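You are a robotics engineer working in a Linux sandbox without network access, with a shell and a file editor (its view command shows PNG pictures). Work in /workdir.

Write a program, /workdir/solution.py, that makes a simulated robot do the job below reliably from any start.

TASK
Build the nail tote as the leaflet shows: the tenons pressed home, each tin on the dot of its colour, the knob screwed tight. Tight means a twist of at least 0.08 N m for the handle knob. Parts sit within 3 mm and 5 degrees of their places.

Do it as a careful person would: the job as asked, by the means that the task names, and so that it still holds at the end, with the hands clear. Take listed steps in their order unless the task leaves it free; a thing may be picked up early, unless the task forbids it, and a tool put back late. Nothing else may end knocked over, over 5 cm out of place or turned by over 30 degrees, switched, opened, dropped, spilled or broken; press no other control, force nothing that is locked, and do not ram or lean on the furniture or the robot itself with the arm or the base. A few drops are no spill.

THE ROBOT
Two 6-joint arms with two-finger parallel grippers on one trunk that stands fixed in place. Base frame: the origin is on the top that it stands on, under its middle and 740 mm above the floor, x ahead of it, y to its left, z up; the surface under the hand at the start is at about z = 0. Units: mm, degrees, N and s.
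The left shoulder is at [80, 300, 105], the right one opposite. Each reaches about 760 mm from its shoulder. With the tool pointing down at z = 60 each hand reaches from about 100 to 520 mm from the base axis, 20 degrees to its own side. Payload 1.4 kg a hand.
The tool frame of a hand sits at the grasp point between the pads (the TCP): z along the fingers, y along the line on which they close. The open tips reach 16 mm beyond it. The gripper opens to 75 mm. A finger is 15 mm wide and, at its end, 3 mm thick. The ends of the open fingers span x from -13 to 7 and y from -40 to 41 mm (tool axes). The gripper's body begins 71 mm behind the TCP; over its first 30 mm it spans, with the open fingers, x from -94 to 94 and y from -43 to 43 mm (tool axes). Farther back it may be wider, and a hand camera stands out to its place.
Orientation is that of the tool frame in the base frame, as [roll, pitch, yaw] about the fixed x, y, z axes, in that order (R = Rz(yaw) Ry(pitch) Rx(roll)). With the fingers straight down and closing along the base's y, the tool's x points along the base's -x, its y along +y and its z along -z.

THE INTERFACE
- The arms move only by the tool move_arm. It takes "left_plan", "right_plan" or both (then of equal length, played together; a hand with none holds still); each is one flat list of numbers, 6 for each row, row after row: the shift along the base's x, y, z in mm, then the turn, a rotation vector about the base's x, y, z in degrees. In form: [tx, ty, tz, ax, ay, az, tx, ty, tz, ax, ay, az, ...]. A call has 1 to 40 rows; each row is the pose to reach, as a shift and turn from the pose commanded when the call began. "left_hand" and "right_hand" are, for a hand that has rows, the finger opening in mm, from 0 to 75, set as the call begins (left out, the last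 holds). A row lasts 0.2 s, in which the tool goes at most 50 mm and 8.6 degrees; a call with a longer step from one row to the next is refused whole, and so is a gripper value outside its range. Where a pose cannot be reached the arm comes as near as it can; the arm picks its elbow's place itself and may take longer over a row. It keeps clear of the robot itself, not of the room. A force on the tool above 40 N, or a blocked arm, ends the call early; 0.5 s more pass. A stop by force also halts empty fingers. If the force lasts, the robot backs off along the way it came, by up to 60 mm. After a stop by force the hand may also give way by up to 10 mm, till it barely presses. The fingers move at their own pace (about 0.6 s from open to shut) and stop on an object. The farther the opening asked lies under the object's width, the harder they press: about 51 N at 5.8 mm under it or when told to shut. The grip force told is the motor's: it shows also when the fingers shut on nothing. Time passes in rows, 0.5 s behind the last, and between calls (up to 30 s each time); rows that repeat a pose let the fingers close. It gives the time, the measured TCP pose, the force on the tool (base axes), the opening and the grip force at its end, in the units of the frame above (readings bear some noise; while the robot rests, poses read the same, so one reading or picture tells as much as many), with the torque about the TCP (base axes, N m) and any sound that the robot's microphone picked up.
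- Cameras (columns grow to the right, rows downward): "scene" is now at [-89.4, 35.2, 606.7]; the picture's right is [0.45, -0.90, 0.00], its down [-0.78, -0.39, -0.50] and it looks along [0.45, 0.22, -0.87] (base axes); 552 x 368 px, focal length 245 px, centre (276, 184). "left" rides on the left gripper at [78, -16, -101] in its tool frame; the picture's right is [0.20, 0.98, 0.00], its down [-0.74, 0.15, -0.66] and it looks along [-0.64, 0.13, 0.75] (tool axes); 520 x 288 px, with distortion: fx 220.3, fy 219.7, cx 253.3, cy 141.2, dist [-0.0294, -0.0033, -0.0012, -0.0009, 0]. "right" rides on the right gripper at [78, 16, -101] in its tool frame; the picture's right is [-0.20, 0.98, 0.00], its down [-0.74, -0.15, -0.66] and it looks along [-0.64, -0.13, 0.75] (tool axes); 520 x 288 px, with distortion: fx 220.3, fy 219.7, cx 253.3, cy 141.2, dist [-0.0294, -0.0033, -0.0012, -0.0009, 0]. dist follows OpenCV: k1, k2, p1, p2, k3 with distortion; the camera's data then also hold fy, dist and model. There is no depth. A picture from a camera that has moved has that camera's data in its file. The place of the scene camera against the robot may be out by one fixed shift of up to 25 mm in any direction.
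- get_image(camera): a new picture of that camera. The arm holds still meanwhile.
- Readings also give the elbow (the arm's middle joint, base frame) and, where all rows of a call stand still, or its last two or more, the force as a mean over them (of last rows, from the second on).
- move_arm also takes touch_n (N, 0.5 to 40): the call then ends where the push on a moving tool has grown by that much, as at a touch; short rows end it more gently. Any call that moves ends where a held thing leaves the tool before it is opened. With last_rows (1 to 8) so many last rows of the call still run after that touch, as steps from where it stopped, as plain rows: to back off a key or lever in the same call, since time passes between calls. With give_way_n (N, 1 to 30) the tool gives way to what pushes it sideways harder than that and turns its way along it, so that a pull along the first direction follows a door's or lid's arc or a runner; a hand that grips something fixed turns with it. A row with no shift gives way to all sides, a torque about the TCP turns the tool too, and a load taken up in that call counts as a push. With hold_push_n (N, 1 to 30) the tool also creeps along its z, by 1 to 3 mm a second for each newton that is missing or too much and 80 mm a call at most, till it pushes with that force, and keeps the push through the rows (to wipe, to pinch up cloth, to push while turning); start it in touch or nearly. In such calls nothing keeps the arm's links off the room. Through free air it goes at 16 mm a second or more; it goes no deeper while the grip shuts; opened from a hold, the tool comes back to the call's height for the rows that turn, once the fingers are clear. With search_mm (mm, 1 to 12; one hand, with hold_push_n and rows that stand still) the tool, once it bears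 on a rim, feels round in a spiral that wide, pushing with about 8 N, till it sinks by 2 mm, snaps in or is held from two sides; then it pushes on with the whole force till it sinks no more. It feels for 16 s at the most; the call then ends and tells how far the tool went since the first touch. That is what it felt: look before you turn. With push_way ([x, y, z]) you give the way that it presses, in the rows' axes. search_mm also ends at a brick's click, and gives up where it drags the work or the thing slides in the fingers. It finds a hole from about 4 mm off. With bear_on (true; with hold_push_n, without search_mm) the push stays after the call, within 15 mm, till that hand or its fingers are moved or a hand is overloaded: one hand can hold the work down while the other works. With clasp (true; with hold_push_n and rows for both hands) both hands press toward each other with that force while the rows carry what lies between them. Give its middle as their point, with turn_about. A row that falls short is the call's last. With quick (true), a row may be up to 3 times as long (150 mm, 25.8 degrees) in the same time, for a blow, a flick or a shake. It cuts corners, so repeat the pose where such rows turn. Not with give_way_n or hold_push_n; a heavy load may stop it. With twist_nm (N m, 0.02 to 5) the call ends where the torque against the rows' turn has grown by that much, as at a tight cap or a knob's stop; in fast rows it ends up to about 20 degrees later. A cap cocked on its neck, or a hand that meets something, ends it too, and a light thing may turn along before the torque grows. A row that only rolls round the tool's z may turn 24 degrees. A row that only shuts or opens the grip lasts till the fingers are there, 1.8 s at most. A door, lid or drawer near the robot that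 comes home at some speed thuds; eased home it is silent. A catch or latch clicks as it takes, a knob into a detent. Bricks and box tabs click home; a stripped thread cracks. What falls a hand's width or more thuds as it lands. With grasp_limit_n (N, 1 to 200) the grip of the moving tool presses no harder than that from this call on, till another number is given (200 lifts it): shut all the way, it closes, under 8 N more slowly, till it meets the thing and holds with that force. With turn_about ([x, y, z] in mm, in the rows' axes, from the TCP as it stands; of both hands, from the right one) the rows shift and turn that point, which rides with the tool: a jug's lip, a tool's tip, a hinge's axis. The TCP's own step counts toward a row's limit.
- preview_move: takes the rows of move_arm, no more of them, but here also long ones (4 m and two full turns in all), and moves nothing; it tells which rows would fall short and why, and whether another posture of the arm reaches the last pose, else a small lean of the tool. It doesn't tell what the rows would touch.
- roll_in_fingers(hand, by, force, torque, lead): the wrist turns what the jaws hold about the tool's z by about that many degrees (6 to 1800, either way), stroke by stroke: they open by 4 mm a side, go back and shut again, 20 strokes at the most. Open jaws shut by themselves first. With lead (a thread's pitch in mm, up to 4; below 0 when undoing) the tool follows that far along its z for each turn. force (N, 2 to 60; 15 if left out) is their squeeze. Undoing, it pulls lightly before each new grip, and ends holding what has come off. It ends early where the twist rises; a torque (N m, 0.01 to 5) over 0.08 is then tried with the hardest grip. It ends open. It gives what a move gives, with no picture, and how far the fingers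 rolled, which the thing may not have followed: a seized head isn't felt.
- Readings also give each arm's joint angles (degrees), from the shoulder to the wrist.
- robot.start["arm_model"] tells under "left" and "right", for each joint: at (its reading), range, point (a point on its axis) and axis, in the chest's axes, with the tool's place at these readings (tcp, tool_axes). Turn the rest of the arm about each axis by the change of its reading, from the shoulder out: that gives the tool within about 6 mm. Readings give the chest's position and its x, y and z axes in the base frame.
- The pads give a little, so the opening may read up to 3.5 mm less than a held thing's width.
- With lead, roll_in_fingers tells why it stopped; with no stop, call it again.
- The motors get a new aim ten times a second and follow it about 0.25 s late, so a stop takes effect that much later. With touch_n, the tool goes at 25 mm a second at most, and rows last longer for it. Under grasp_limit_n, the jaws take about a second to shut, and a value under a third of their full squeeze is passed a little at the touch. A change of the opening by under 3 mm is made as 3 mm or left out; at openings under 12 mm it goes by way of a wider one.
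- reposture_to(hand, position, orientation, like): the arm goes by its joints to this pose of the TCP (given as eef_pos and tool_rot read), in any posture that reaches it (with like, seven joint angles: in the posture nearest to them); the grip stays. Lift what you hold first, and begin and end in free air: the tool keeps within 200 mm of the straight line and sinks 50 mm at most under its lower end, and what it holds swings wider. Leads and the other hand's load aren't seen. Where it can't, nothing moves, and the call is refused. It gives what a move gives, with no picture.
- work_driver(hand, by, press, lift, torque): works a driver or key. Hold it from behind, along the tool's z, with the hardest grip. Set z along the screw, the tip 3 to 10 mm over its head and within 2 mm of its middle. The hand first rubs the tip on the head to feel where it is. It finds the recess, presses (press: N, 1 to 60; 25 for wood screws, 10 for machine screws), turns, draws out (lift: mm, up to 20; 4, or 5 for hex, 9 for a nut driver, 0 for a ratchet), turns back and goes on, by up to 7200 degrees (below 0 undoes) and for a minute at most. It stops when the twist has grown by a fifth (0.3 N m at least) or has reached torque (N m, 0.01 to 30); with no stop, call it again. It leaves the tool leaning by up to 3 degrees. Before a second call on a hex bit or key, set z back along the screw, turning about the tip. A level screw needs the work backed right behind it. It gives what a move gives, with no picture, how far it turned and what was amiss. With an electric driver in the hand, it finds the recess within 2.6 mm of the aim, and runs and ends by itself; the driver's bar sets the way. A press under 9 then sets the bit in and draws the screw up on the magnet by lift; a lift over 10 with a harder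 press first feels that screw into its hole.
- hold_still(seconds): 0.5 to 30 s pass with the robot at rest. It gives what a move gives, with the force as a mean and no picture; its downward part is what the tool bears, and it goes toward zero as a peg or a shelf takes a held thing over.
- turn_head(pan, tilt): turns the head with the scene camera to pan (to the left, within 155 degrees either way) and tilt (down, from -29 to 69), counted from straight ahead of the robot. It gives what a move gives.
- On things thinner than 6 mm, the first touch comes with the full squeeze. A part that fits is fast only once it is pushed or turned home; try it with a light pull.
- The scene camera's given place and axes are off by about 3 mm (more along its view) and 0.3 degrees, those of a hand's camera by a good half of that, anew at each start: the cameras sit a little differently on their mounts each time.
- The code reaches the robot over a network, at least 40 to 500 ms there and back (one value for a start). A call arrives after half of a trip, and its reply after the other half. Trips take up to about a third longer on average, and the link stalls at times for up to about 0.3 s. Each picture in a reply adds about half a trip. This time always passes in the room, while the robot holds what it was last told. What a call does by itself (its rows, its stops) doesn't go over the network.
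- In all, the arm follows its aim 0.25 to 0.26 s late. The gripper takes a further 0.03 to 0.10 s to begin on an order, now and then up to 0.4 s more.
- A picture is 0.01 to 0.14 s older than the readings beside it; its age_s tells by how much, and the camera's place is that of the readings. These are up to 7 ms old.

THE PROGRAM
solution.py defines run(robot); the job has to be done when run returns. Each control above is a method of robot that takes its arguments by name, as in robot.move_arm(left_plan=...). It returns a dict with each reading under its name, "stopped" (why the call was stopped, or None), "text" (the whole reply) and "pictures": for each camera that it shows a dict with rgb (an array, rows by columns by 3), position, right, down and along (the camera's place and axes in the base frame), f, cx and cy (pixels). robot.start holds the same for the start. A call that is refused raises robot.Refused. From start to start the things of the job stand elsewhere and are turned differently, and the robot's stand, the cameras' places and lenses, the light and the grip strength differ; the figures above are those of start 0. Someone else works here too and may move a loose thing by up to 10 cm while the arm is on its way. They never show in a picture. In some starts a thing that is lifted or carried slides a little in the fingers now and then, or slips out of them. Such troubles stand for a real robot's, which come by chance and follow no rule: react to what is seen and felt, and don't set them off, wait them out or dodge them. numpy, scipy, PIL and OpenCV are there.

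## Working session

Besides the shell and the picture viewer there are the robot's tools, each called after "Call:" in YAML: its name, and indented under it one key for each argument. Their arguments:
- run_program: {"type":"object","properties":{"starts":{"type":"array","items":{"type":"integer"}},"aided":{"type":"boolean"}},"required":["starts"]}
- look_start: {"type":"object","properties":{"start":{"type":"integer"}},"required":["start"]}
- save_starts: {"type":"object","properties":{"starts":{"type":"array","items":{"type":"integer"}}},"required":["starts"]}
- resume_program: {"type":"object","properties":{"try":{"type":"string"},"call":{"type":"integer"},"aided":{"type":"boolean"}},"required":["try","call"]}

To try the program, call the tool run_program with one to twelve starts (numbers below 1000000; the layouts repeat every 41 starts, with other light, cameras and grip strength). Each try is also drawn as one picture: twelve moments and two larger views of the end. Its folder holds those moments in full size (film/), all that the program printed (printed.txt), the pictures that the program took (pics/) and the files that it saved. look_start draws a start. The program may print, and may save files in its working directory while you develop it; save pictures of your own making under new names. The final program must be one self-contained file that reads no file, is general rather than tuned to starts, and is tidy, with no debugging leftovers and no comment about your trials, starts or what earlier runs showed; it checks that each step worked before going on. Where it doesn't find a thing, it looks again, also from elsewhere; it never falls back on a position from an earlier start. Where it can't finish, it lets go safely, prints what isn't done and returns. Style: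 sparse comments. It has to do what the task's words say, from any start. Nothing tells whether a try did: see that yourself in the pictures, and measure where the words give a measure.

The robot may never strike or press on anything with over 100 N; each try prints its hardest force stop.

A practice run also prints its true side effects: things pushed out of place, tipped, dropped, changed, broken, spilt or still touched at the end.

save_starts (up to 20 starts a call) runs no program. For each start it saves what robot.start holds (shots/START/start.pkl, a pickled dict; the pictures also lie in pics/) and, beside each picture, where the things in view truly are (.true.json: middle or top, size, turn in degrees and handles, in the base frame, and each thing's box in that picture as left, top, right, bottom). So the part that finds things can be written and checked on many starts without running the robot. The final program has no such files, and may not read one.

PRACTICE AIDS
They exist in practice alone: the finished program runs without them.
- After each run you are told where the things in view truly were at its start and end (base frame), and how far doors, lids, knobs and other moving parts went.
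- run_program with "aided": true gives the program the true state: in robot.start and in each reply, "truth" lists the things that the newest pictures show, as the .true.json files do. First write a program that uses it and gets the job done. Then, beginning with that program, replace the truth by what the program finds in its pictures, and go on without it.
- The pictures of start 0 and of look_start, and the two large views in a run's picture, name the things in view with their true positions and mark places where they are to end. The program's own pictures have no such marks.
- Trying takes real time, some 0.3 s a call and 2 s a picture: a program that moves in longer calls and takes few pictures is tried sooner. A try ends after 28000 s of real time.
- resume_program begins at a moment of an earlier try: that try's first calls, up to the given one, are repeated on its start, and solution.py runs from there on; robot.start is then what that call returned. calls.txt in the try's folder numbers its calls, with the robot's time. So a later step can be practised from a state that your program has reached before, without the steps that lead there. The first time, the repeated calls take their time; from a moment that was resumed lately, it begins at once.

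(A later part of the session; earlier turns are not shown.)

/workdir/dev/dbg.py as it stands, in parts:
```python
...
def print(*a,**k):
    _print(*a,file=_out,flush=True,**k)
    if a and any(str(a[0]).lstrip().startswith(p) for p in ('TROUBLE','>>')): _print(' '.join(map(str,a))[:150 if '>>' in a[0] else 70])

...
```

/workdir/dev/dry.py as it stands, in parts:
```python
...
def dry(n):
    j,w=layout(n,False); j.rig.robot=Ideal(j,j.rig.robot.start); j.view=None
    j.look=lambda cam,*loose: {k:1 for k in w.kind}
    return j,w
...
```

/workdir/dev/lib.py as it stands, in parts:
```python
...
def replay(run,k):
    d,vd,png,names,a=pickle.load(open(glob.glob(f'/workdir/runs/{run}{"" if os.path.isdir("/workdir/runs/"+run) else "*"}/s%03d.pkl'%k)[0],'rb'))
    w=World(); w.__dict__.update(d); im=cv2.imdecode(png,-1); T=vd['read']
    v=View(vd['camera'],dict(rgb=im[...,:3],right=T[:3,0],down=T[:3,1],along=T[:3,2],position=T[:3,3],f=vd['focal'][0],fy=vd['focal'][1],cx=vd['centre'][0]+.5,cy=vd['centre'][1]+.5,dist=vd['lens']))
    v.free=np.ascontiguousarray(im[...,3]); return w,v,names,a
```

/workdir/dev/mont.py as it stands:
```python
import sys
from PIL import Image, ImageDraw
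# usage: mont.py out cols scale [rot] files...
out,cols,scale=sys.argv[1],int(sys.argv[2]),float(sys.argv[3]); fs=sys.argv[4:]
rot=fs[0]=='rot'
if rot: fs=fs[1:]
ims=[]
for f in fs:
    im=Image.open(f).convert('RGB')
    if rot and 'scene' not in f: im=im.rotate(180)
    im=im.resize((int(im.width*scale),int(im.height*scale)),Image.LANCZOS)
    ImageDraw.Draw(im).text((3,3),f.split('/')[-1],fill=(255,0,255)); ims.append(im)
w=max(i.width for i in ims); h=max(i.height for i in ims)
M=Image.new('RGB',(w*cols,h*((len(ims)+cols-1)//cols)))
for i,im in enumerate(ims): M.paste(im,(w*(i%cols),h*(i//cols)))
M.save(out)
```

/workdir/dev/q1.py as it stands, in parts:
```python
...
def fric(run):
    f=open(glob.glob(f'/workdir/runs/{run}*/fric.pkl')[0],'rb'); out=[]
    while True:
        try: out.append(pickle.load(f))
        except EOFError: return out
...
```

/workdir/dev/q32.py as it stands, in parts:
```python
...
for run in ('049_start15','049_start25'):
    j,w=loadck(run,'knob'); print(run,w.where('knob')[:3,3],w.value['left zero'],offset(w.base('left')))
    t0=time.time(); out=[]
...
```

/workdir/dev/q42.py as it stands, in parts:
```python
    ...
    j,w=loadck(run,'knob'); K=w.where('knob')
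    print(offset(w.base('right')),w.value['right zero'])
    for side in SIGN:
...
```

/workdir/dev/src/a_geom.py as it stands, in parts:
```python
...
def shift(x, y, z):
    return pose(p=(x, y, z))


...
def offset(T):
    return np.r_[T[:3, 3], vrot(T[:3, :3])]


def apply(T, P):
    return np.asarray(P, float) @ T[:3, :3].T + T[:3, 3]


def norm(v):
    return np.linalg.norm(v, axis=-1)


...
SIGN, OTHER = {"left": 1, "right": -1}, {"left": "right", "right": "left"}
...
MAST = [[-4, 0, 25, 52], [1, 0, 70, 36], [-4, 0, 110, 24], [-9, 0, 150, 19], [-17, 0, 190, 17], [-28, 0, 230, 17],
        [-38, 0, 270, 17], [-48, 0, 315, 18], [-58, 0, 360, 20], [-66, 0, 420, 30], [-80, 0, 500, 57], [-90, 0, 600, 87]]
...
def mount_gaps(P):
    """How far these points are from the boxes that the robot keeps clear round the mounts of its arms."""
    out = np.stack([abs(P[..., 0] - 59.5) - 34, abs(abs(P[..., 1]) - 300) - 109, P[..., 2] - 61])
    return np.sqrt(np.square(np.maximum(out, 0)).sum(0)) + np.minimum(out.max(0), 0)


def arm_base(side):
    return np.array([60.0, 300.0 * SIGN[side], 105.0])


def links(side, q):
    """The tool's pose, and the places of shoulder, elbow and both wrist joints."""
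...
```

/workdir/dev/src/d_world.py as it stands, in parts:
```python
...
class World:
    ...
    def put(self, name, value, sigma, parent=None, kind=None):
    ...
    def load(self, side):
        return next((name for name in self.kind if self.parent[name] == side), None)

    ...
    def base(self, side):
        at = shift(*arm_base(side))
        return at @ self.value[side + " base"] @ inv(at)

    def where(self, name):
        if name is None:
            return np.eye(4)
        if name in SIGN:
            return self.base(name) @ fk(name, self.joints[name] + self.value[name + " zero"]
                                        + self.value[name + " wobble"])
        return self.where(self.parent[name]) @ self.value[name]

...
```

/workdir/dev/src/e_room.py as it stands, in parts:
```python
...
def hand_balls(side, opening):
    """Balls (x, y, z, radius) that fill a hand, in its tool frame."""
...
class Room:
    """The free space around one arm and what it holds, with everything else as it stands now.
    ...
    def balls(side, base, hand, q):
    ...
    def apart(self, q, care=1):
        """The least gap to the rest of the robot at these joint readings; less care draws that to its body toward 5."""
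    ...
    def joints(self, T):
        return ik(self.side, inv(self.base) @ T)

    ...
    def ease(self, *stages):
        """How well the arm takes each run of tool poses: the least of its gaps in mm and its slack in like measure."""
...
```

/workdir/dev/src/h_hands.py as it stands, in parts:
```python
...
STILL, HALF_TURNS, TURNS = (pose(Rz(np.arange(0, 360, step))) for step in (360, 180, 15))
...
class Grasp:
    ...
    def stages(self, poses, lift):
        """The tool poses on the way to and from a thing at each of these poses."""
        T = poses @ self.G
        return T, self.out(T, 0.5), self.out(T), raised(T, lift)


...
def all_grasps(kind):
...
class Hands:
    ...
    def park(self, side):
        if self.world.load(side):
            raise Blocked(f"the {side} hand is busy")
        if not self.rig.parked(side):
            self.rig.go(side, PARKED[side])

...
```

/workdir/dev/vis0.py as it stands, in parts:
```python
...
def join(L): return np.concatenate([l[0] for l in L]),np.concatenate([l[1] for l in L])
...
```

```bash
cd /workdir/dev; cat dry.py; cat > reach.py <<'E'
from dry import *
import sys
name=sys.argv[1]
j,w=dry(0); j.park('left'); j.park('right')
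for k in list(w.kind):
    w.put(k,shift(0,0,-500),[1]*6)
w.put('racks',shift(0,0,-900),[1]*6)
G=all_grasps(w.kind[name])
ys=range(-460,461,20)
print('    ',' '.join('%3d'%(y//10) for y in ys))
for x in range(220,-81,-20):
    row=[]
    for y in ys:
        best=(-99,'')
        if mount_gaps(np.array([x,y,10.]))>-8:
          for side in SIGN:
            if norm(np.array([x,y,0])-arm_base(side))>640: continue
            rf=functools.cache(functools.partial(j.grasp_room,name,side))
            for g in G:
                e=rf(g.openings[0]).ease(*g.stages(shift(x,y,0)@TURNS,65)).max()
                best=max(best,(e,side[0]))
                if best[0]>=20: break
        row.append('  .' if best[0]<-90 else '  X' if best[0]<0 else '%2d%s'%(min(best[0],20),best[1]))
    print('%4d'%x,' '.join(row),flush=True)
E
(OMP_NUM_THREADS=1 timeout 560 python3 reach.py red > /tmp/r1.txt &  OMP_NUM_THREADS=1 timeout 560 python3 reach.py knob > /tmp/r2.txt; wait); cat /tmp/r1.txt /tmp/r2.txt
```

```text
"""ideal robot, no vision: checks the flow and the planning"""
import q8,lib,sys,traceback
from q8 import *
from scipy.spatial.transform import Rotation as Rot
LOG=[]
lib.print=lambda *a,**k: LOG.append(' '.join(map(str,a))); lib.NPIC=[0]; lib.traceback=traceback; lib.gather=lib.report=lambda *a: None
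class Ideal:
    class Refused(Exception): pass
    def __init__(s,job,start):
        s.job=job; s.start=start; s.d=dict(start,stopped=None,text=''); s.cmd={k:job.rig.arms[k].pose for k in SIGN}; s.q={k:job.rig.arms[k].q for k in SIGN}; s.rows=0
    def move_arm(s,**kw):
        d=dict(s.d,text='snap' if sys._getframe(2).f_code.co_name=='press' else '',stopped='the torque grew' if 'twist_nm' in kw else None)
        for n in SIGN:
            if n+'_plan' in kw:
                rows=np.array(kw[n+'_plan']).reshape(-1,6); assert len(rows)<=40; arm=s.job.rig.arms[n]
                st=np.diff(np.r_[np.zeros((1,6)),rows][:,:3],axis=0); assert norm(st).max()<=50
                for r in rows:
                    T=pose(rotv(r[3:])@s.cmd[n][:3,:3],s.cmd[n][:3,3]+r[:3]); a=ik(n,T)-arm.bias; b=arm.band(s.q[n])/arm.friction; s.q[n]=np.clip(s.q[n],a-b,a+b)
                s.cmd[n]=T; T=fk(n,s.q[n]); d['clock']+=.2*len(rows)+.7
                d[n+'_eef_pos']=list(T[:3,3]); d[n+'_tool_rot']=list(Rot.from_matrix(T[:3,:3]).as_euler('xyz',degrees=True))
                if n+'_hand' in kw: d[n+'_gripper_width']=kw[n+'_hand'] or s.job.plans[n].grasp.width-1; d[n+'_grip_force']=0 if kw[n+'_hand'] else 50
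        s.d=d; return d
    def reposture_to(s,hand,**k): s.cmd[hand]=fk(hand,s.q[hand]); return dict(s.d,stopped=None,text='')
    def preview_move(s,**k): LOG.append('preview'); return dict(text='')
    def turn_head(s,**k): return s.d
def dry(n):
    j,w=layout(n,False); j.rig.robot=Ideal(j,j.rig.robot.start); j.view=None
    j.look=lambda cam,*loose: {k:1 for k in w.kind}
    return j,w
class S:
    def __init__(s,*a): pass
    def shows(s,n): return True
    def hidden(s,n): return False
lib.Survey=S
Build.knob_gap=lambda s: 8
if __name__=='__main__':
  for n in map(int,sys.argv[1:]):
    j,w=dry(n); LOG.clear(); t0=time.time()
    try:
        j.park('left'); j.park('right')
        for tag,step in list(j.steps())[1:]:
            LOG.append('== '+tag); j.attempt(step)
        j.park('left'); j.park('right')
    except Exception as e: print('   FAIL',tag,repr(e),[(t.name,t.lineno) for t in traceback.extract_tb(e.__traceback__)][-5:])
    print(n,'t=%.0f cpu %.0f'%(j.rig.reply['clock'],time.time()-t0),'picks',sum('pick' in l for l in LOG),'previews',LOG.count('preview'),*[l[:200] for l in LOG if 'TROUBLE' in l],flush=True)
     -46 -44 -42 -40 -38 -36 -34 -32 -30 -28 -26 -24 -22 -20 -18 -16 -14 -12 -10  -8  -6  -4  -2   0   2   4   6   8  10  12  14  16  18  20  22  24  26  28  30  32  34  36  38  40  42  44  46
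 220 20r 20r 20r 20r 20r 20r 20r 20r 20l 20l 20l 20l 20l 20r 20l 20l 20l 20r 20l 20l 20r 20r 20r 20r 20l 20l 20l 20l 20l 20l 20l 20l 20l 20l 20l 20l 20l 20l 20l 20l 20l 20l 20l 20l 20l 20l 20l
 200 20r 20r 20r 20r 20r 20r 20r 20r 20l 20l 20l 20l 20r 20l 20l 20l 20r 20l 20l 20l 20r 20r 20r 20r 20l 20l 20l 20l 20l 20l 20l 20l 20l 20l 20l 20l 20l 20l 20l 20l 20l 20l 20l 20l 20l 20l 20l
 180 20r 20r 20r 20r 20r 20r 18r 17r 20l 20l 20l 20l 20l 20r 20r 20r 20r 20l 20l 20l 20r 20r 20r 20r 20l 20l 20l 20l 20l 20l 20l 20l 20l 20l 20l 20l 20r 20r 20r 17l 18l 20l 20l 20l 20l 20l 20l
 160 20r 20r 20r 20r 18r 15r 11r 12l 14l 19l 20l 20l 20l 20r 20r 20l 20r 20r 20l 20l 20r 20r 20r 20r 20l 20l 20l 20l 20l 20l 20l 20l 20l 20l 20r 20r 20r 19r 15r 13r 11l 15l 18l 20l 20l 20l 20l
 140 20r 20r 16r 15r  9r  8r  5r  5l  7l 11l 11l 11l 13r 15r 20l 20l 20l 20l 20l 20r 20r 20r 20l 20r 20r 20l 20l 20l 20l 20l 20l 20l 20r 15l 13l 11r 11r 11r  7r  5r  5l  8l  9l 15l 16l 20l 20l
 120 20r 14r 10r  8r  5r  1r   X   X  0l  2l  2l  4l  8r  9l 17l 20l 20r 20l 20l 20r 20r 20l 20l 20r 20r 20r 20l 20l 20l 20l 20l 20r 17r  9r  7l  4r  2r  2r  0r   X   X  1l  5l  8l 10l 14l 20l
 100 19r 11r  6r  4r  0r   X   X   X   X   X   X   X  0r  8l 12l 16l 20l 20r 20l 20r 20l 20l 20l 20l 20l 20l 20r 20l 20l 20l 20l 16r 12r  8r  0l   X   X   X   X   X   X   X  0l  4l  6l 11l 19l
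  80 18r 11r  2r   .   .   .   .   .   .   .   .   .   .   .  7l 12l 19l 20l 20l 20l 20r 20r 19r 17l 18l 20l 20l 20l 20l 20l 19r 12r  7r   .   .   .   .   .   .   .   .   .   .   .  2l 11l 18l
  60 18r 10r  0r   .   .   .   .   .   .   .   .   .   .   .  3l 10r 18r 20l 20l 20r 19r 14r 11r 10l 11l 14l 19l 20l 20l 20l 18l 10l  3r   .   .   .   .   .   .   .   .   .   .   .  0l 10l 18l
  40 18r 11r  3r   .   .   .   .   .   .   .   .   .   .   .  5l 11r 18r 20l 20r 16r 13r  8r  4r  3l  4l  8l 12l 17l 20l 20l 18l 11l  5r   .   .   .   .   .   .   .   .   .   .   .  3l 11l 18l
  20 20r 12r  7r  4r  0r   X   X   X   X   X   X   X  0r  4r  7l 10r 16r 20l 18r 12r  8r  4r   X   X   X  4l  9l 13l 18l 20l 16l 10l  7r  4l  0l   X   X   X   X   X   X   X  0l  4l  7l 12l 20l
   0 20r 15r 11r  8r  7r   X   X   X   X  0l  1l  0l  5r  7r 10r 14r 17r 20l 20r 14r  8r  1r   X   X   X  1l  8l 14l 19l 20l 17l 14l 10l  7l  5l  0r  1r  1r   X   X   X   X  7l  8l 11l 15l 20l
 -20 20r 20r 18r 15r  8r  5r  0r  0l  2l  3l  6l  8r  9r 15r 16r 19r 20r 20r 20r 16r  9r  2r   X   X   X  2l  9l 16l 20l 20l 20l 19l 16l 14l  9l  8l  6r  3r  2r  0r  0l  5l  8l 15l 18l 20l 20l
 -40 20r 20r 20r 17r 15r 11r  7r  3r  8r 10r 11r 15r 18r 20r 20r 20r 20r 20r 20r 19r 12r  6r  3r   X  3l  6l 12l 19l 20l 20l 20l 20l 20l 20l 18l 15l 11l 10l  8l  3l  7l 11l 15l 17l 20l 20l 20l
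 -60 20r 20r 20r 20r 20r 18r 11r  8r 14r 17r 18r 20r 20r 20r 20r 20r 20r 20r 20r 20r 17r 10r  6r  1l  6l 11l 16l 20l 20l 20l 20l 20l 20l 20l 20l 20l 18l 17l 14l  8l 11l 18l 20l 20l 20l 20l 20l
 -80 20r 20r 20r 20r 20r 18r 14r 13r 19r 20r 20r 20r 20r 20r 20r 20r 20r 20r 20r 20r 20r 17r 11r  8l 11l 16l 20l 20l 20l 20l 20l 20l 20l 20l 20l 20l 20l 20l 19l 13l 14l 18l 20l 20l 20l 20l 20l
     -46 -44 -42 -40 -38 -36 -34 -32 -30 -28 -26 -24 -22 -20 -18 -16 -14 -12 -10  -8  -6  -4  -2   0   2   4   6   8  10  12  14  16  18  20  22  24  26  28  30  32  34  36  38  40  42  44  46
 220 20r 20r 20r 20r 20r 20r 20r 20r 20r 20l 20l 20l 20r 20r 20r 20r 20r 20r 20r 20r 20l 20l 20l 20r 20r 20r 20r 20l 20l 20l 20l 20l 20l 20l 20l 20l 20l 20l 20l 20l 20l 20l 20l 20l 20l 20l 20l
 200 20r 20r 20r 20r 20r 20r 20r 20r 20r 20l 20l 20l 20r 20r 20r 20r 20r 20r 20r 20r 20r 20r 20l 20r 20r 20l 20r 20l 20r 20l 20l 20l 20l 20l 20l 20l 20l 20l 20l 20l 20l 20l 20l 20l 20l 20l 20l
 180 20r 20r 20r 20r 20r 20r 20r 19r 18l 20r 20l 20l 20l 20l 20r 20r 20r 20r 20r 20r 20l 20r 20r 20r 20r 20l 20r 20l 20l 20l 20l 20l 20l 20l 20l 20l 20l 20l 18l 19l 20l 20l 20l 20l 20l 20l 20l
 160 20r 20r 20r 20r 19r 15r 14r 12r 11r 12l 17l 18l 20l 20l 20r 20r 20r 20r 20r 20r 20r 20r 20l 20r 20r 20r 20r 20l 20l 20l 20l 20l 20l 20l 20l 18r 17r 12r 11l 12l 14l 15l 19l 20l 20l 20l 20l
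 140 20r 20r 19r 16r 13r  8r  6r  4r  6l  9l 10l 14l 15r 19r 20l 20r 20r 20r 20r 20r 20r 20l 20l 20r 20r 20r 20r 20l 20l 20l 20l 20l 20l 19l 16l 14r 10r  9r  6r  4l  6l  7l 13l 16l 19l 20l 20l
 120 20r 18r 13r 10r  7r  2r   X   X   X  4l  6l  7l 11r 12r 15l 20r 20l 20r 20r 20r 20l 20l 20l 20r 20r 20r 20r 20l 20l 20l 20r 20l 15r 12l 11l  7r  6r  4r   X   X   X  2l  7l 10l 13l 18l 20l
 100 20r 14r  7r  4r  1r   X   X   X   X   X   X   X  3r  6l 10l 15l 20l 20r 20r 20l 20l 20l 20l 20l 20l 20l 20l 20r 20l 20l 20l 15r 10r  6r  3l   X   X   X   X   X   X   X  1l  4l  7l 14l 20l
  80 20r 13r  4r   .   .   .   .   .   .   .   .   .   .   .  6l 13r 18r 20r 20r 20l 20r 18r 15r 15r 16l 19l 20l 20l 20l 20l 18l 13l  6r   .   .   .   .   .   .   .   .   .   .   .  4l 13l 20l
  60 20r 13r  3r   .   .   .   .   .   .   .   .   .   .   .  3r 11r 18r 20l 20l 19r 16r 12r  8r  7r  7l 11l 16l 19l 20l 20l 18l 12l  3l   .   .   .   .   .   .   .   .   .   .   .  3l 13l 20l
  40 20r 13r  4r   .   .   .   .   .   .   .   .   .   .   .  3r 10r 17r 20l 18r 14l  9r  5r  1r   X  1l  4l  9l 14r 18l 20l 17l 10l  3l   .   .   .   .   .   .   .   .   .   .   .  4l 13l 20l
  20 20r 14r  8r  6r  2r   X   X   X   X   X   X   X  1r  3r  6r 10r 15r 20l 15l 10l  3r   X   X   X   X  0l  3r 10r 15r 20l 15l 10l  6l  3l  1l   X   X   X   X   X   X   X  2l  6l  8l 14l 20l
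   0 20r 19r 14r 12r  6r   X   X   X   X   X  0l  0r  6r 10r 12r 15r 19r 20r 17r 12r  4r   X   X   X   X   X  4l 12l 17l 20l 19l 15l 12l 10l  6l  0r  0r   X   X   X   X  0l  7l 12l 14l 19l 20l
 -20 20r 20r 20r 17r  6r  6r  5r  3r  3r  4r  6r  6r 11r 16r 18r 20r 20r 20r 19r 13r  6r   X   X   X   X   X  6l 13l 19l 20l 20l 20l 18l 16l 11l  6l  6l  4l  3l  3l  5l  6l  7l 18l 20l 20l 20l
 -40 20r 20r 20r 17r 13r 13r 12r 12r 11r 12r 14r 14r 15r 20r 20r 20r 20r 20r 20r 16r  9r  3r   X   X   X  3l  9l 16l 20l 20l 20l 20l 20l 20l 15l 14l 14l 12l 11l 12l 13l 13l 13l 18l 20l 20l 20l
 -60 20r 20r 20r 20r 20r 19r 20r 20r 18r 19r 20r 20r 20r 20r 20r 20r 20r 20r 20r 20r 14r  7r  4r  1r  4l  8l 14l 20l 20l 20l 20l 20l 20l 20l 20l 20l 20l 19l 18l 20l 20l 19l 20l 20l 20l 20l 20l
 -80 20r 20r 20r 20r 20r 20r 20r 20r 20r 20r 20r 20r 20r 20r 20r 20r 20r 20r 20r 20r 18r 15r  9r  7r  9l 15l 19l 20l 20l 20l 20l 20l 20l 20l 20l 20l 20l 20l 20l 20l 20l 20l 20l 20l 20l 20l 20l
```

```bash
cd /workdir; python3 - <<'E'
import json,glob
P=[]
for n in range(30):
    seen={}
    for f in glob.glob(f'shots/{n}/pics/*.true.json'):
        d=json.load(open(f)); d=d['things'] if isinstance(d,dict) and 'things' in d else d
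        for t in d:
            if t['name'].endswith('tin') or 'knob' in t['name']: seen[t['name']]=t['centre'][:2]
    P+=[(n,k[:4],round(c[0]),round(c[1])) for k,c in seen.items()]
print(len(P)); print([p for p in P if p[2]<170])
import numpy as np
A=np.array([p[2:] for p in P]); print(A.min(0),A.max(0))
E
```

```text
210
[(0, 'red ', 83, 18), (0, 'yell', 91, 168), (0, 'blac', 86, -154), (1, 'blac', 89, 41), (1, 'hand', 123, 161), (2, 'red ', 87, 1), (3, 'whit', 126, -45), (3, 'hand', 134, 156), (5, 'whit', 127, 42), (5, 'oran', 72, -110), (6, 'yell', 115, 12), (6, 'blue', 139, -145), (6, 'whit', 37, 127), (7, 'oran', 64, 97), (8, 'oran', 157, -191), (9, 'blue', 121, 58), (10, 'blue', 92, -52), (10, 'whit', 65, 86), (10, 'hand', 108, 155), (11, 'red ', 165, -297), (11, 'whit', 133, -94), (12, 'red ', 115, 105), (12, 'yell', 144, -6), (12, 'blue', 138, -185), (13, 'hand', 129, -113), (14, 'red ', 75, 108), (14, 'oran', 169, -103), (15, 'whit', 74, 66), (15, 'hand', 11, 190), (16, 'yell', 116, 120), (16, 'blue', 152, 44), (16, 'hand', 140, -162), (17, 'yell', 84, -62), (17, 'whit', 101, -181), (18, 'blue', 128, 30), (19, 'yell', 12, -95), (19, 'oran', 169, -146), (19, 'hand', 118, 99), (20, 'blac', 55, 111), (20, 'oran', 4, -119), (21, 'yell', 112, 71), (21, 'hand', 139, -25), (22, 'oran', 135, -99), (23, 'yell', 89, 155), (23, 'whit', 120, 18), (24, 'yell', 128, -63), (24, 'hand', 140, -130), (25, 'yell', 160, 348), (25, 'oran', 142, 153), (25, 'hand', 38, 172), (26, 'blue', 169, -6), (26, 'whit', 127, 182), (27, 'blac', 76, 107), (28, 'oran', 153, -266), (28, 'hand', 79, -80), (29, 'blue', 93, -71), (29, 'blac', 87, -158), (29, 'oran', 84, 78)]
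[   4 -329] [591 348]
```

```bash
cd /workdir/runs/054_start66; sed -n '/CK knob/,$p' log.txt | head -14 | cut -c1-250; ls film | head -20; grep -n . calls.txt | sed -n '772,790p' | cut -c1-150; python3 ../../dev/mont.py /tmp/a.png 2 0.75 o219_r.jpg o220_r.jpg o221_s.jpg o223_r.jpg
```

```text
== CK knob call 772 pic 218 t 1137.0
  aside knob right 5.7 [ -1.5   0.   19.    0.  180.    0. ] [ 240. -160.    0.    0.    0.   45.]
  see 219 r knob 0.56
  see 220 r knob 0.58
  pick knob right [ -8.9   0.8 -50.3] [ -8.3   0.3 -49.3] [ -7.1   0.9 -48.7] 5.7
  !! preview right hand would fall short: row 3, 4 (row 3: the arm would meet the robot's body; short by 5.0 mm and 1.0 degrees; another posture of the arm reaches the last pose)
  TROUBLE the right arm would meet the robot 220 [('fit_knob', 2459), ('start_knob', 2466), ('make_handy', 2026), ('move_aside', 2011)]
  !! preview right hand would fall short: row 2, 3, 4, 5, 6, 7, 8, 9, 10, 11, 12, 13, 14, 15, 16, 17, 18, 19, 20, 21, 22, 23, 24, 25, 26 (row 2: the arm would meet the robot's body; short by 26.0 mm and 3.0 degree
  TROUBLE the right arm would meet the robot 220 [('recover', 2611), ('free_hands', 2606), ('park', 1757), ('go', 1145)]
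  !! preview right hand would fall short: row 2 (row 2: the arm would meet the robot's body; short by 5.0 mm and 0.0 degrees; another posture of the arm reaches the last pose)
  TROUBLE the right arm would meet the robot 220 [('recover', 2611), ('free_hands', 2606), ('park', 1757), ('go', 1145)]
  !! preview right hand would fall short: row 2, 3, 4, 5, 6, 7, 8, 9, 10, 11, 12, 13, 14, 15, 16, 17, 18, 19, 20, 21, 22, 23, 24, 25 (row 2: the arm would meet the robot's body; short by 19.0 mm and 2.0 degrees; a
  TROUBLE the right arm would meet the robot 220 [('recover', 2611), ('free_hands', 2606), ('park', 1757), ('go', 1145)]
  !! preview right hand would fall short: row 2, 3, 4, 5, 6, 7, 8, 9, 10, 11, 12, 13, 14, 15, 16, 17, 18, 19, 20, 21, 22, 23, 24, 25, 26, 27 (row 2: the arm would meet the robot's body; short by 23.0 mm and 3.0 de
00_0s.png
01_47s.png
02_74s.png
03_162s.png
04_234s.png
05_314s.png
06_432s.png
07_599s.png
08_777s.png
09_960s.png
10_1127s.png
11_1197s.png
772:772 1137.0 s move_arm
773:773 1143.2 s move_arm
774:774 1143.6 s preview_move
775:775 1148.9 s move_arm
776:776 1149.0 s preview_move
777:777 1150.9 s move_arm
778:778 1151.0 s get_image
779:779 1151.1 s preview_move
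780:780 1152.9 s move_arm
781:781 1153.0 s get_image
782:782 1153.1 s preview_move
783:783 1154.1 s move_arm
784:784 1154.1 s preview_move
785:785 1155.1 s move_arm
786:786 1155.1 s preview_move
787:787 1156.1 s move_arm
788:788 1156.2 s preview_move
789:789 1158.7 s move_arm
790:790 1158.8 s preview_move
```

```bash
cd /workdir/runs/054_start66; cp film/11_1197s.png /tmp/f.png; python3 ../../dev/mont.py /tmp/a.png 2 0.75 o219_r.jpg o220_r.jpg o221_s.jpg /tmp/f.png; cd ../../dev; cat > _t.py <<'E'
from lib import *
w,v,names,a=replay('054_start66',220)
print(offset(w.where('knob')),w.joints['right'],w.joints['left'])
f=open('../runs/054_start66/fric.pkl','rb'); L=[]
while True:
    try: L.append(pickle.load(f))
    except EOFError: break
room=Room(w,'right',50)
for e in L[-10:]:
    print(e[0],e[7],e[8],len(e[2]),'aim',e[3].round(1),'q',e[4].round(1),'F',e[9], room.apart(e[3]).round(1),room.apart(e[4]).round(1))
E
python3 _t.py
```

```text
[ 31.87 163.88  -0.01  -0.     0.    -0.  ] [  98.05   41.82   59.17   74.49   90.59 -111.29] [-50.55  -3.04  83.32  80.12  94.41   4.72]
right settle take 2 aim [  98.9   48.3   61.8   71.    85.6 -114.6] q [  98.3   41.6   59.    74.4   90.4 -111.7] F [ 2.4 -8.6 18.3] 2.2 5.1
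right follow line 9 aim [  99.1   46.2   66.    66.    87.9 -113. ] q [  98.8   39.5   63.1   70.9   92.  -112.2] F [ 1.1 -5.6 21. ] 2.5 5.4
right settle take 2 aim [  99.1   46.5   66.    66.8   87.2 -109.9] q [  99.    39.6   63.    70.7   92.  -109.6] F [ 0.7 -4.6 21.3] 2.2 5.3
right settle take 2 aim [  99.1   46.6   66.    66.8   87.6 -111.2] q [  99.    39.6   63.    70.7   92.  -109.6] F [ 1.5 -8.4 19.7] 2.1 5.2
right follow go 46 aim [-52.9  -8.1  88.7  74.8  90.9   2.4] q [-52.7  -8.7  87.7  74.2  91.7   1.1] F [0.1 0.3 2.4] 98.1 97.9
right follow go 47 aim [ 98.6  29.6  86.   40.  106.   35.4] q [ 98.3  28.3  85.2  38.9 106.6  34.6] F [0.7 0.3 1. ] 4.3 7.2
right follow line 4 aim [ 97.4  31.   87.   35.1 105.5  33. ] q [ 97.7  29.9  85.6  36.5 106.1  33.9] F [-1.2  0.1  2.1] 11.9 9.2
right settle take 2 aim [ 97.4  27.9  87.   38.  108.5  33. ] q [ 97.7  29.6  86.3  36.7 107.6  33.7] F [-0.8  5.1  0.4] 10.0 9.3
right settle take 2 aim [ 97.4  27.6  87.   34.7 108.9  33. ] q [ 97.7  29.5  86.4  35.9 108.1  33.7] F [-0.3  3.4  0. ] 9.9 9.4
right settle take 2 aim [ 97.4  27.3  87.   34.7 108.9  33. ] q [ 97.6  29.4  86.4  35.8 108.1  33.6] F [-1.8  4.4  0.5] 9.7 9.6
```

View /tmp/a.png

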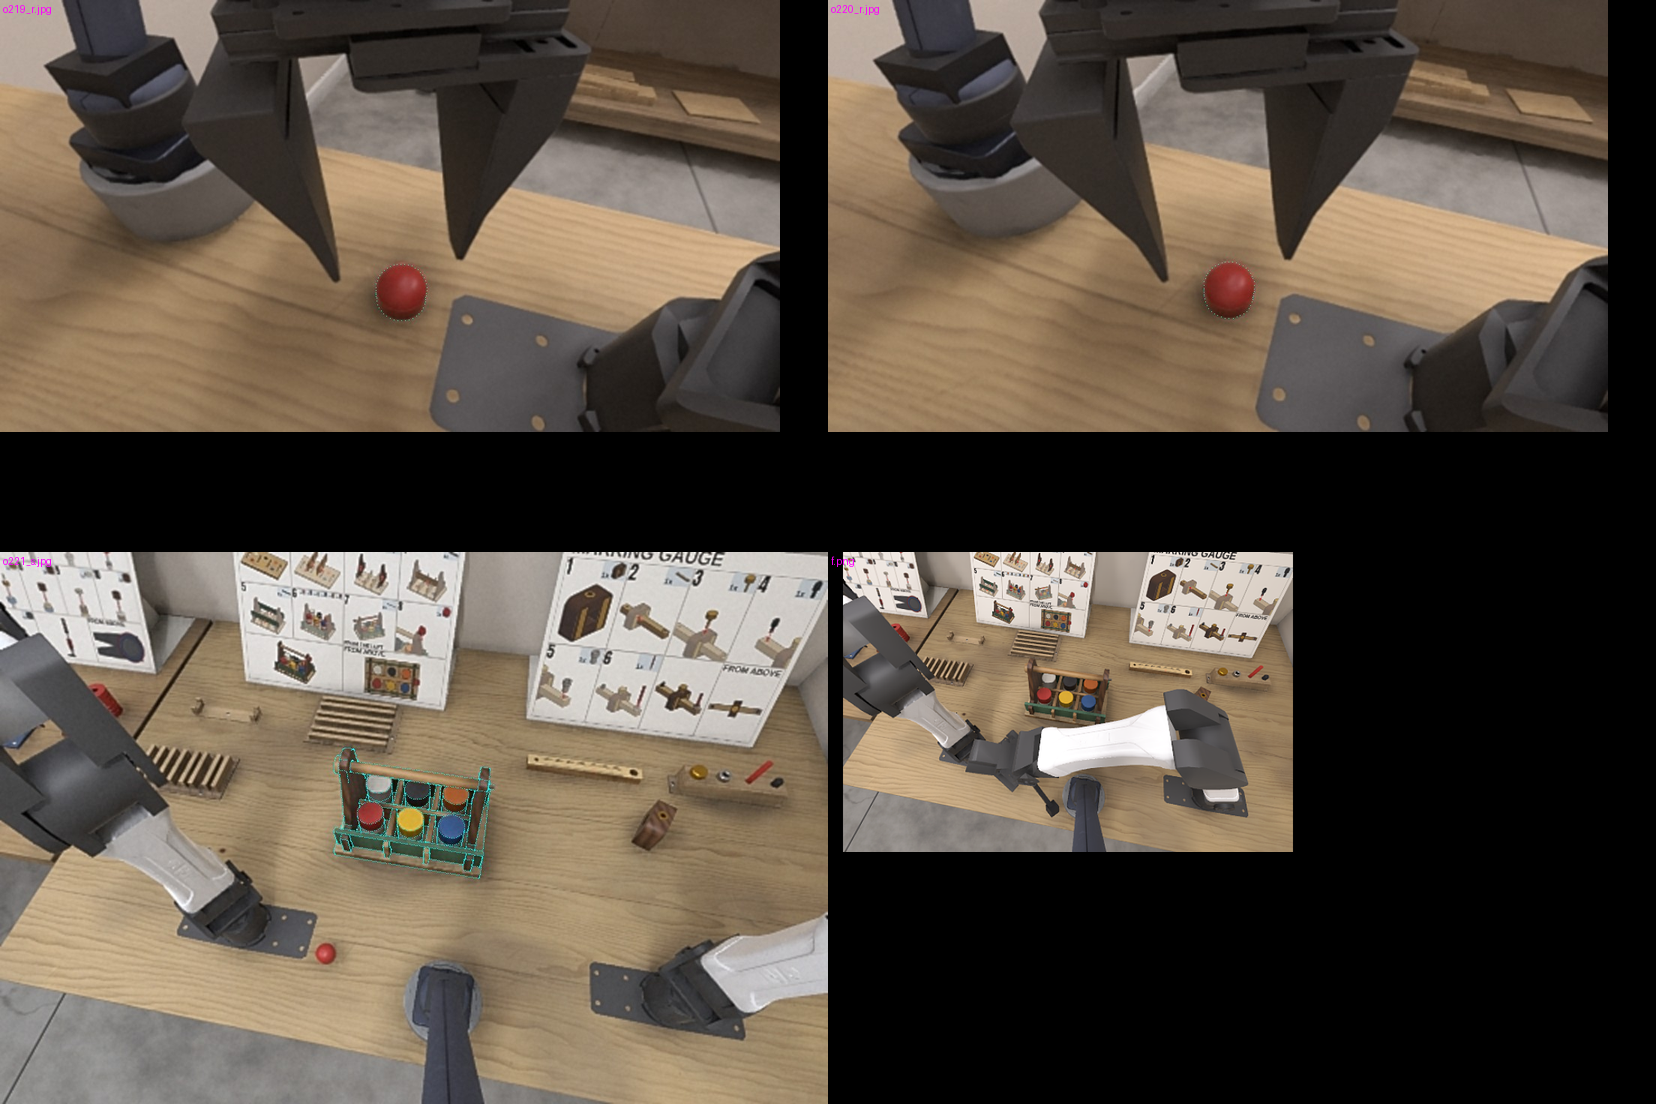

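```bash
cd /workdir/dev; cat > _t.py <<'E'
from lib import *
w,v,names,a=replay('054_start66',220)
for s in SIGN: print(s,offset(w.value[s+' base']),w.value[s+' zero'])
hand=hand_balls('right',38)
for q in ([98.3,41.6,59.,74.4,90.4,-111.7],[99,39.6,63,70.7,92,-109.6]):
    q=np.array(q)+w.value['right zero']
    P,r=Room.balls('right',w.base('right'),hand,q)
    T,(sh,el,wr,kn)=links('left',w.joints['left']+w.value['left zero']); sh,el=apply(w.base('left'),np.array([sh,el]))
    print('left shoulder',sh,'elbow',el)
    t=np.clip((P-sh)@(el-sh)/264**2,0,1); d=norm(P-sh-t[:,None]*(el-sh))-r
    for i in np.argsort(d)[:4]: print('  ',i-len(hand),P[i],r[i],'t %.2f d %.1f'%(t[i],d[i]))
    M=np.array(MAST,float); d=(norm(P[:,None]-M[:,:3])-M[:,3]-r[:,None]); i,k=np.unravel_index(d.argmin(),d.shape); print('   mast',i-len(hand),P[i],M[k],d.min())
    print('   mount',(mount_gaps(P)-r).min())
E
python3 _t.py; python3 - <<'E'
import cv2
im=cv2.imread('/workdir/runs/054_start66/film/11_1197s.png'); print(im.shape)
import glob
a=cv2.resize(im[150:400,100:400],None,fx=3,fy=3,interpolation=cv2.INTER_CUBIC)
b=cv2.imread(sorted(glob.glob('/workdir/runs/054_start66/o02[01]_r.jpg'))[-1]); b=cv2.resize(b,(900,498))
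import numpy as np
M=np.zeros((750,1800,3),np.uint8); M[:a.shape[0],:a.shape[1]]=a; M[:498,900:]=b; cv2.imwrite('/tmp/a.png',cv2.resize(M,None,fx=.85,fy=.85))
E
```

```text
left [-28.64  -6.84  -0.08   0.11  -0.35   0.15] [-0.38 -0.08 -0.79 -4.93 -2.54 -1.13]
right [  1.28 -10.66   0.39   0.1   -1.3   -0.1 ] [-0.26  0.65  0.49  1.83 -0.12 -0.11]
left shoulder [ 43.92 308.72 105.02] elbow [ 33.29 297.02 368.55]
   11 [-13.87 206.11 240.57] 36.0 t 0.54 d 73.7
   10 [ -9.68 176.45 238.55] 34.0 t 0.54 d 101.0
   -19 [ 18.35 191.85 164.99] 8.0 t 0.25 d 108.4
   -20 [ 18.85 192.67 143.01] 8.0 t 0.17 d 108.6
   mast 5 [ 12.09   4.43 334.65] [-48.   0. 315.  18.] 5.374070461193028
   mount 3.5623850340654797
left shoulder [ 43.92 308.72 105.02] elbow [ 33.29 297.02 368.55]
   11 [-19.45 200.48 239.89] 36.0 t 0.54 d 81.3
   10 [-14.9  170.95 236.99] 34.0 t 0.53 d 108.1
   -20 [ 17.5  189.87 142.77] 8.0 t 0.17 d 111.6
   -19 [ 16.5  188.31 164.69] 8.0 t 0.25 d 112.2
   mast 5 [  9.07  -1.87 336.4 ] [-48.   0. 315.  18.] 2.9761963523055712
   mount 3.786719931241561
(400, 640, 3)
```

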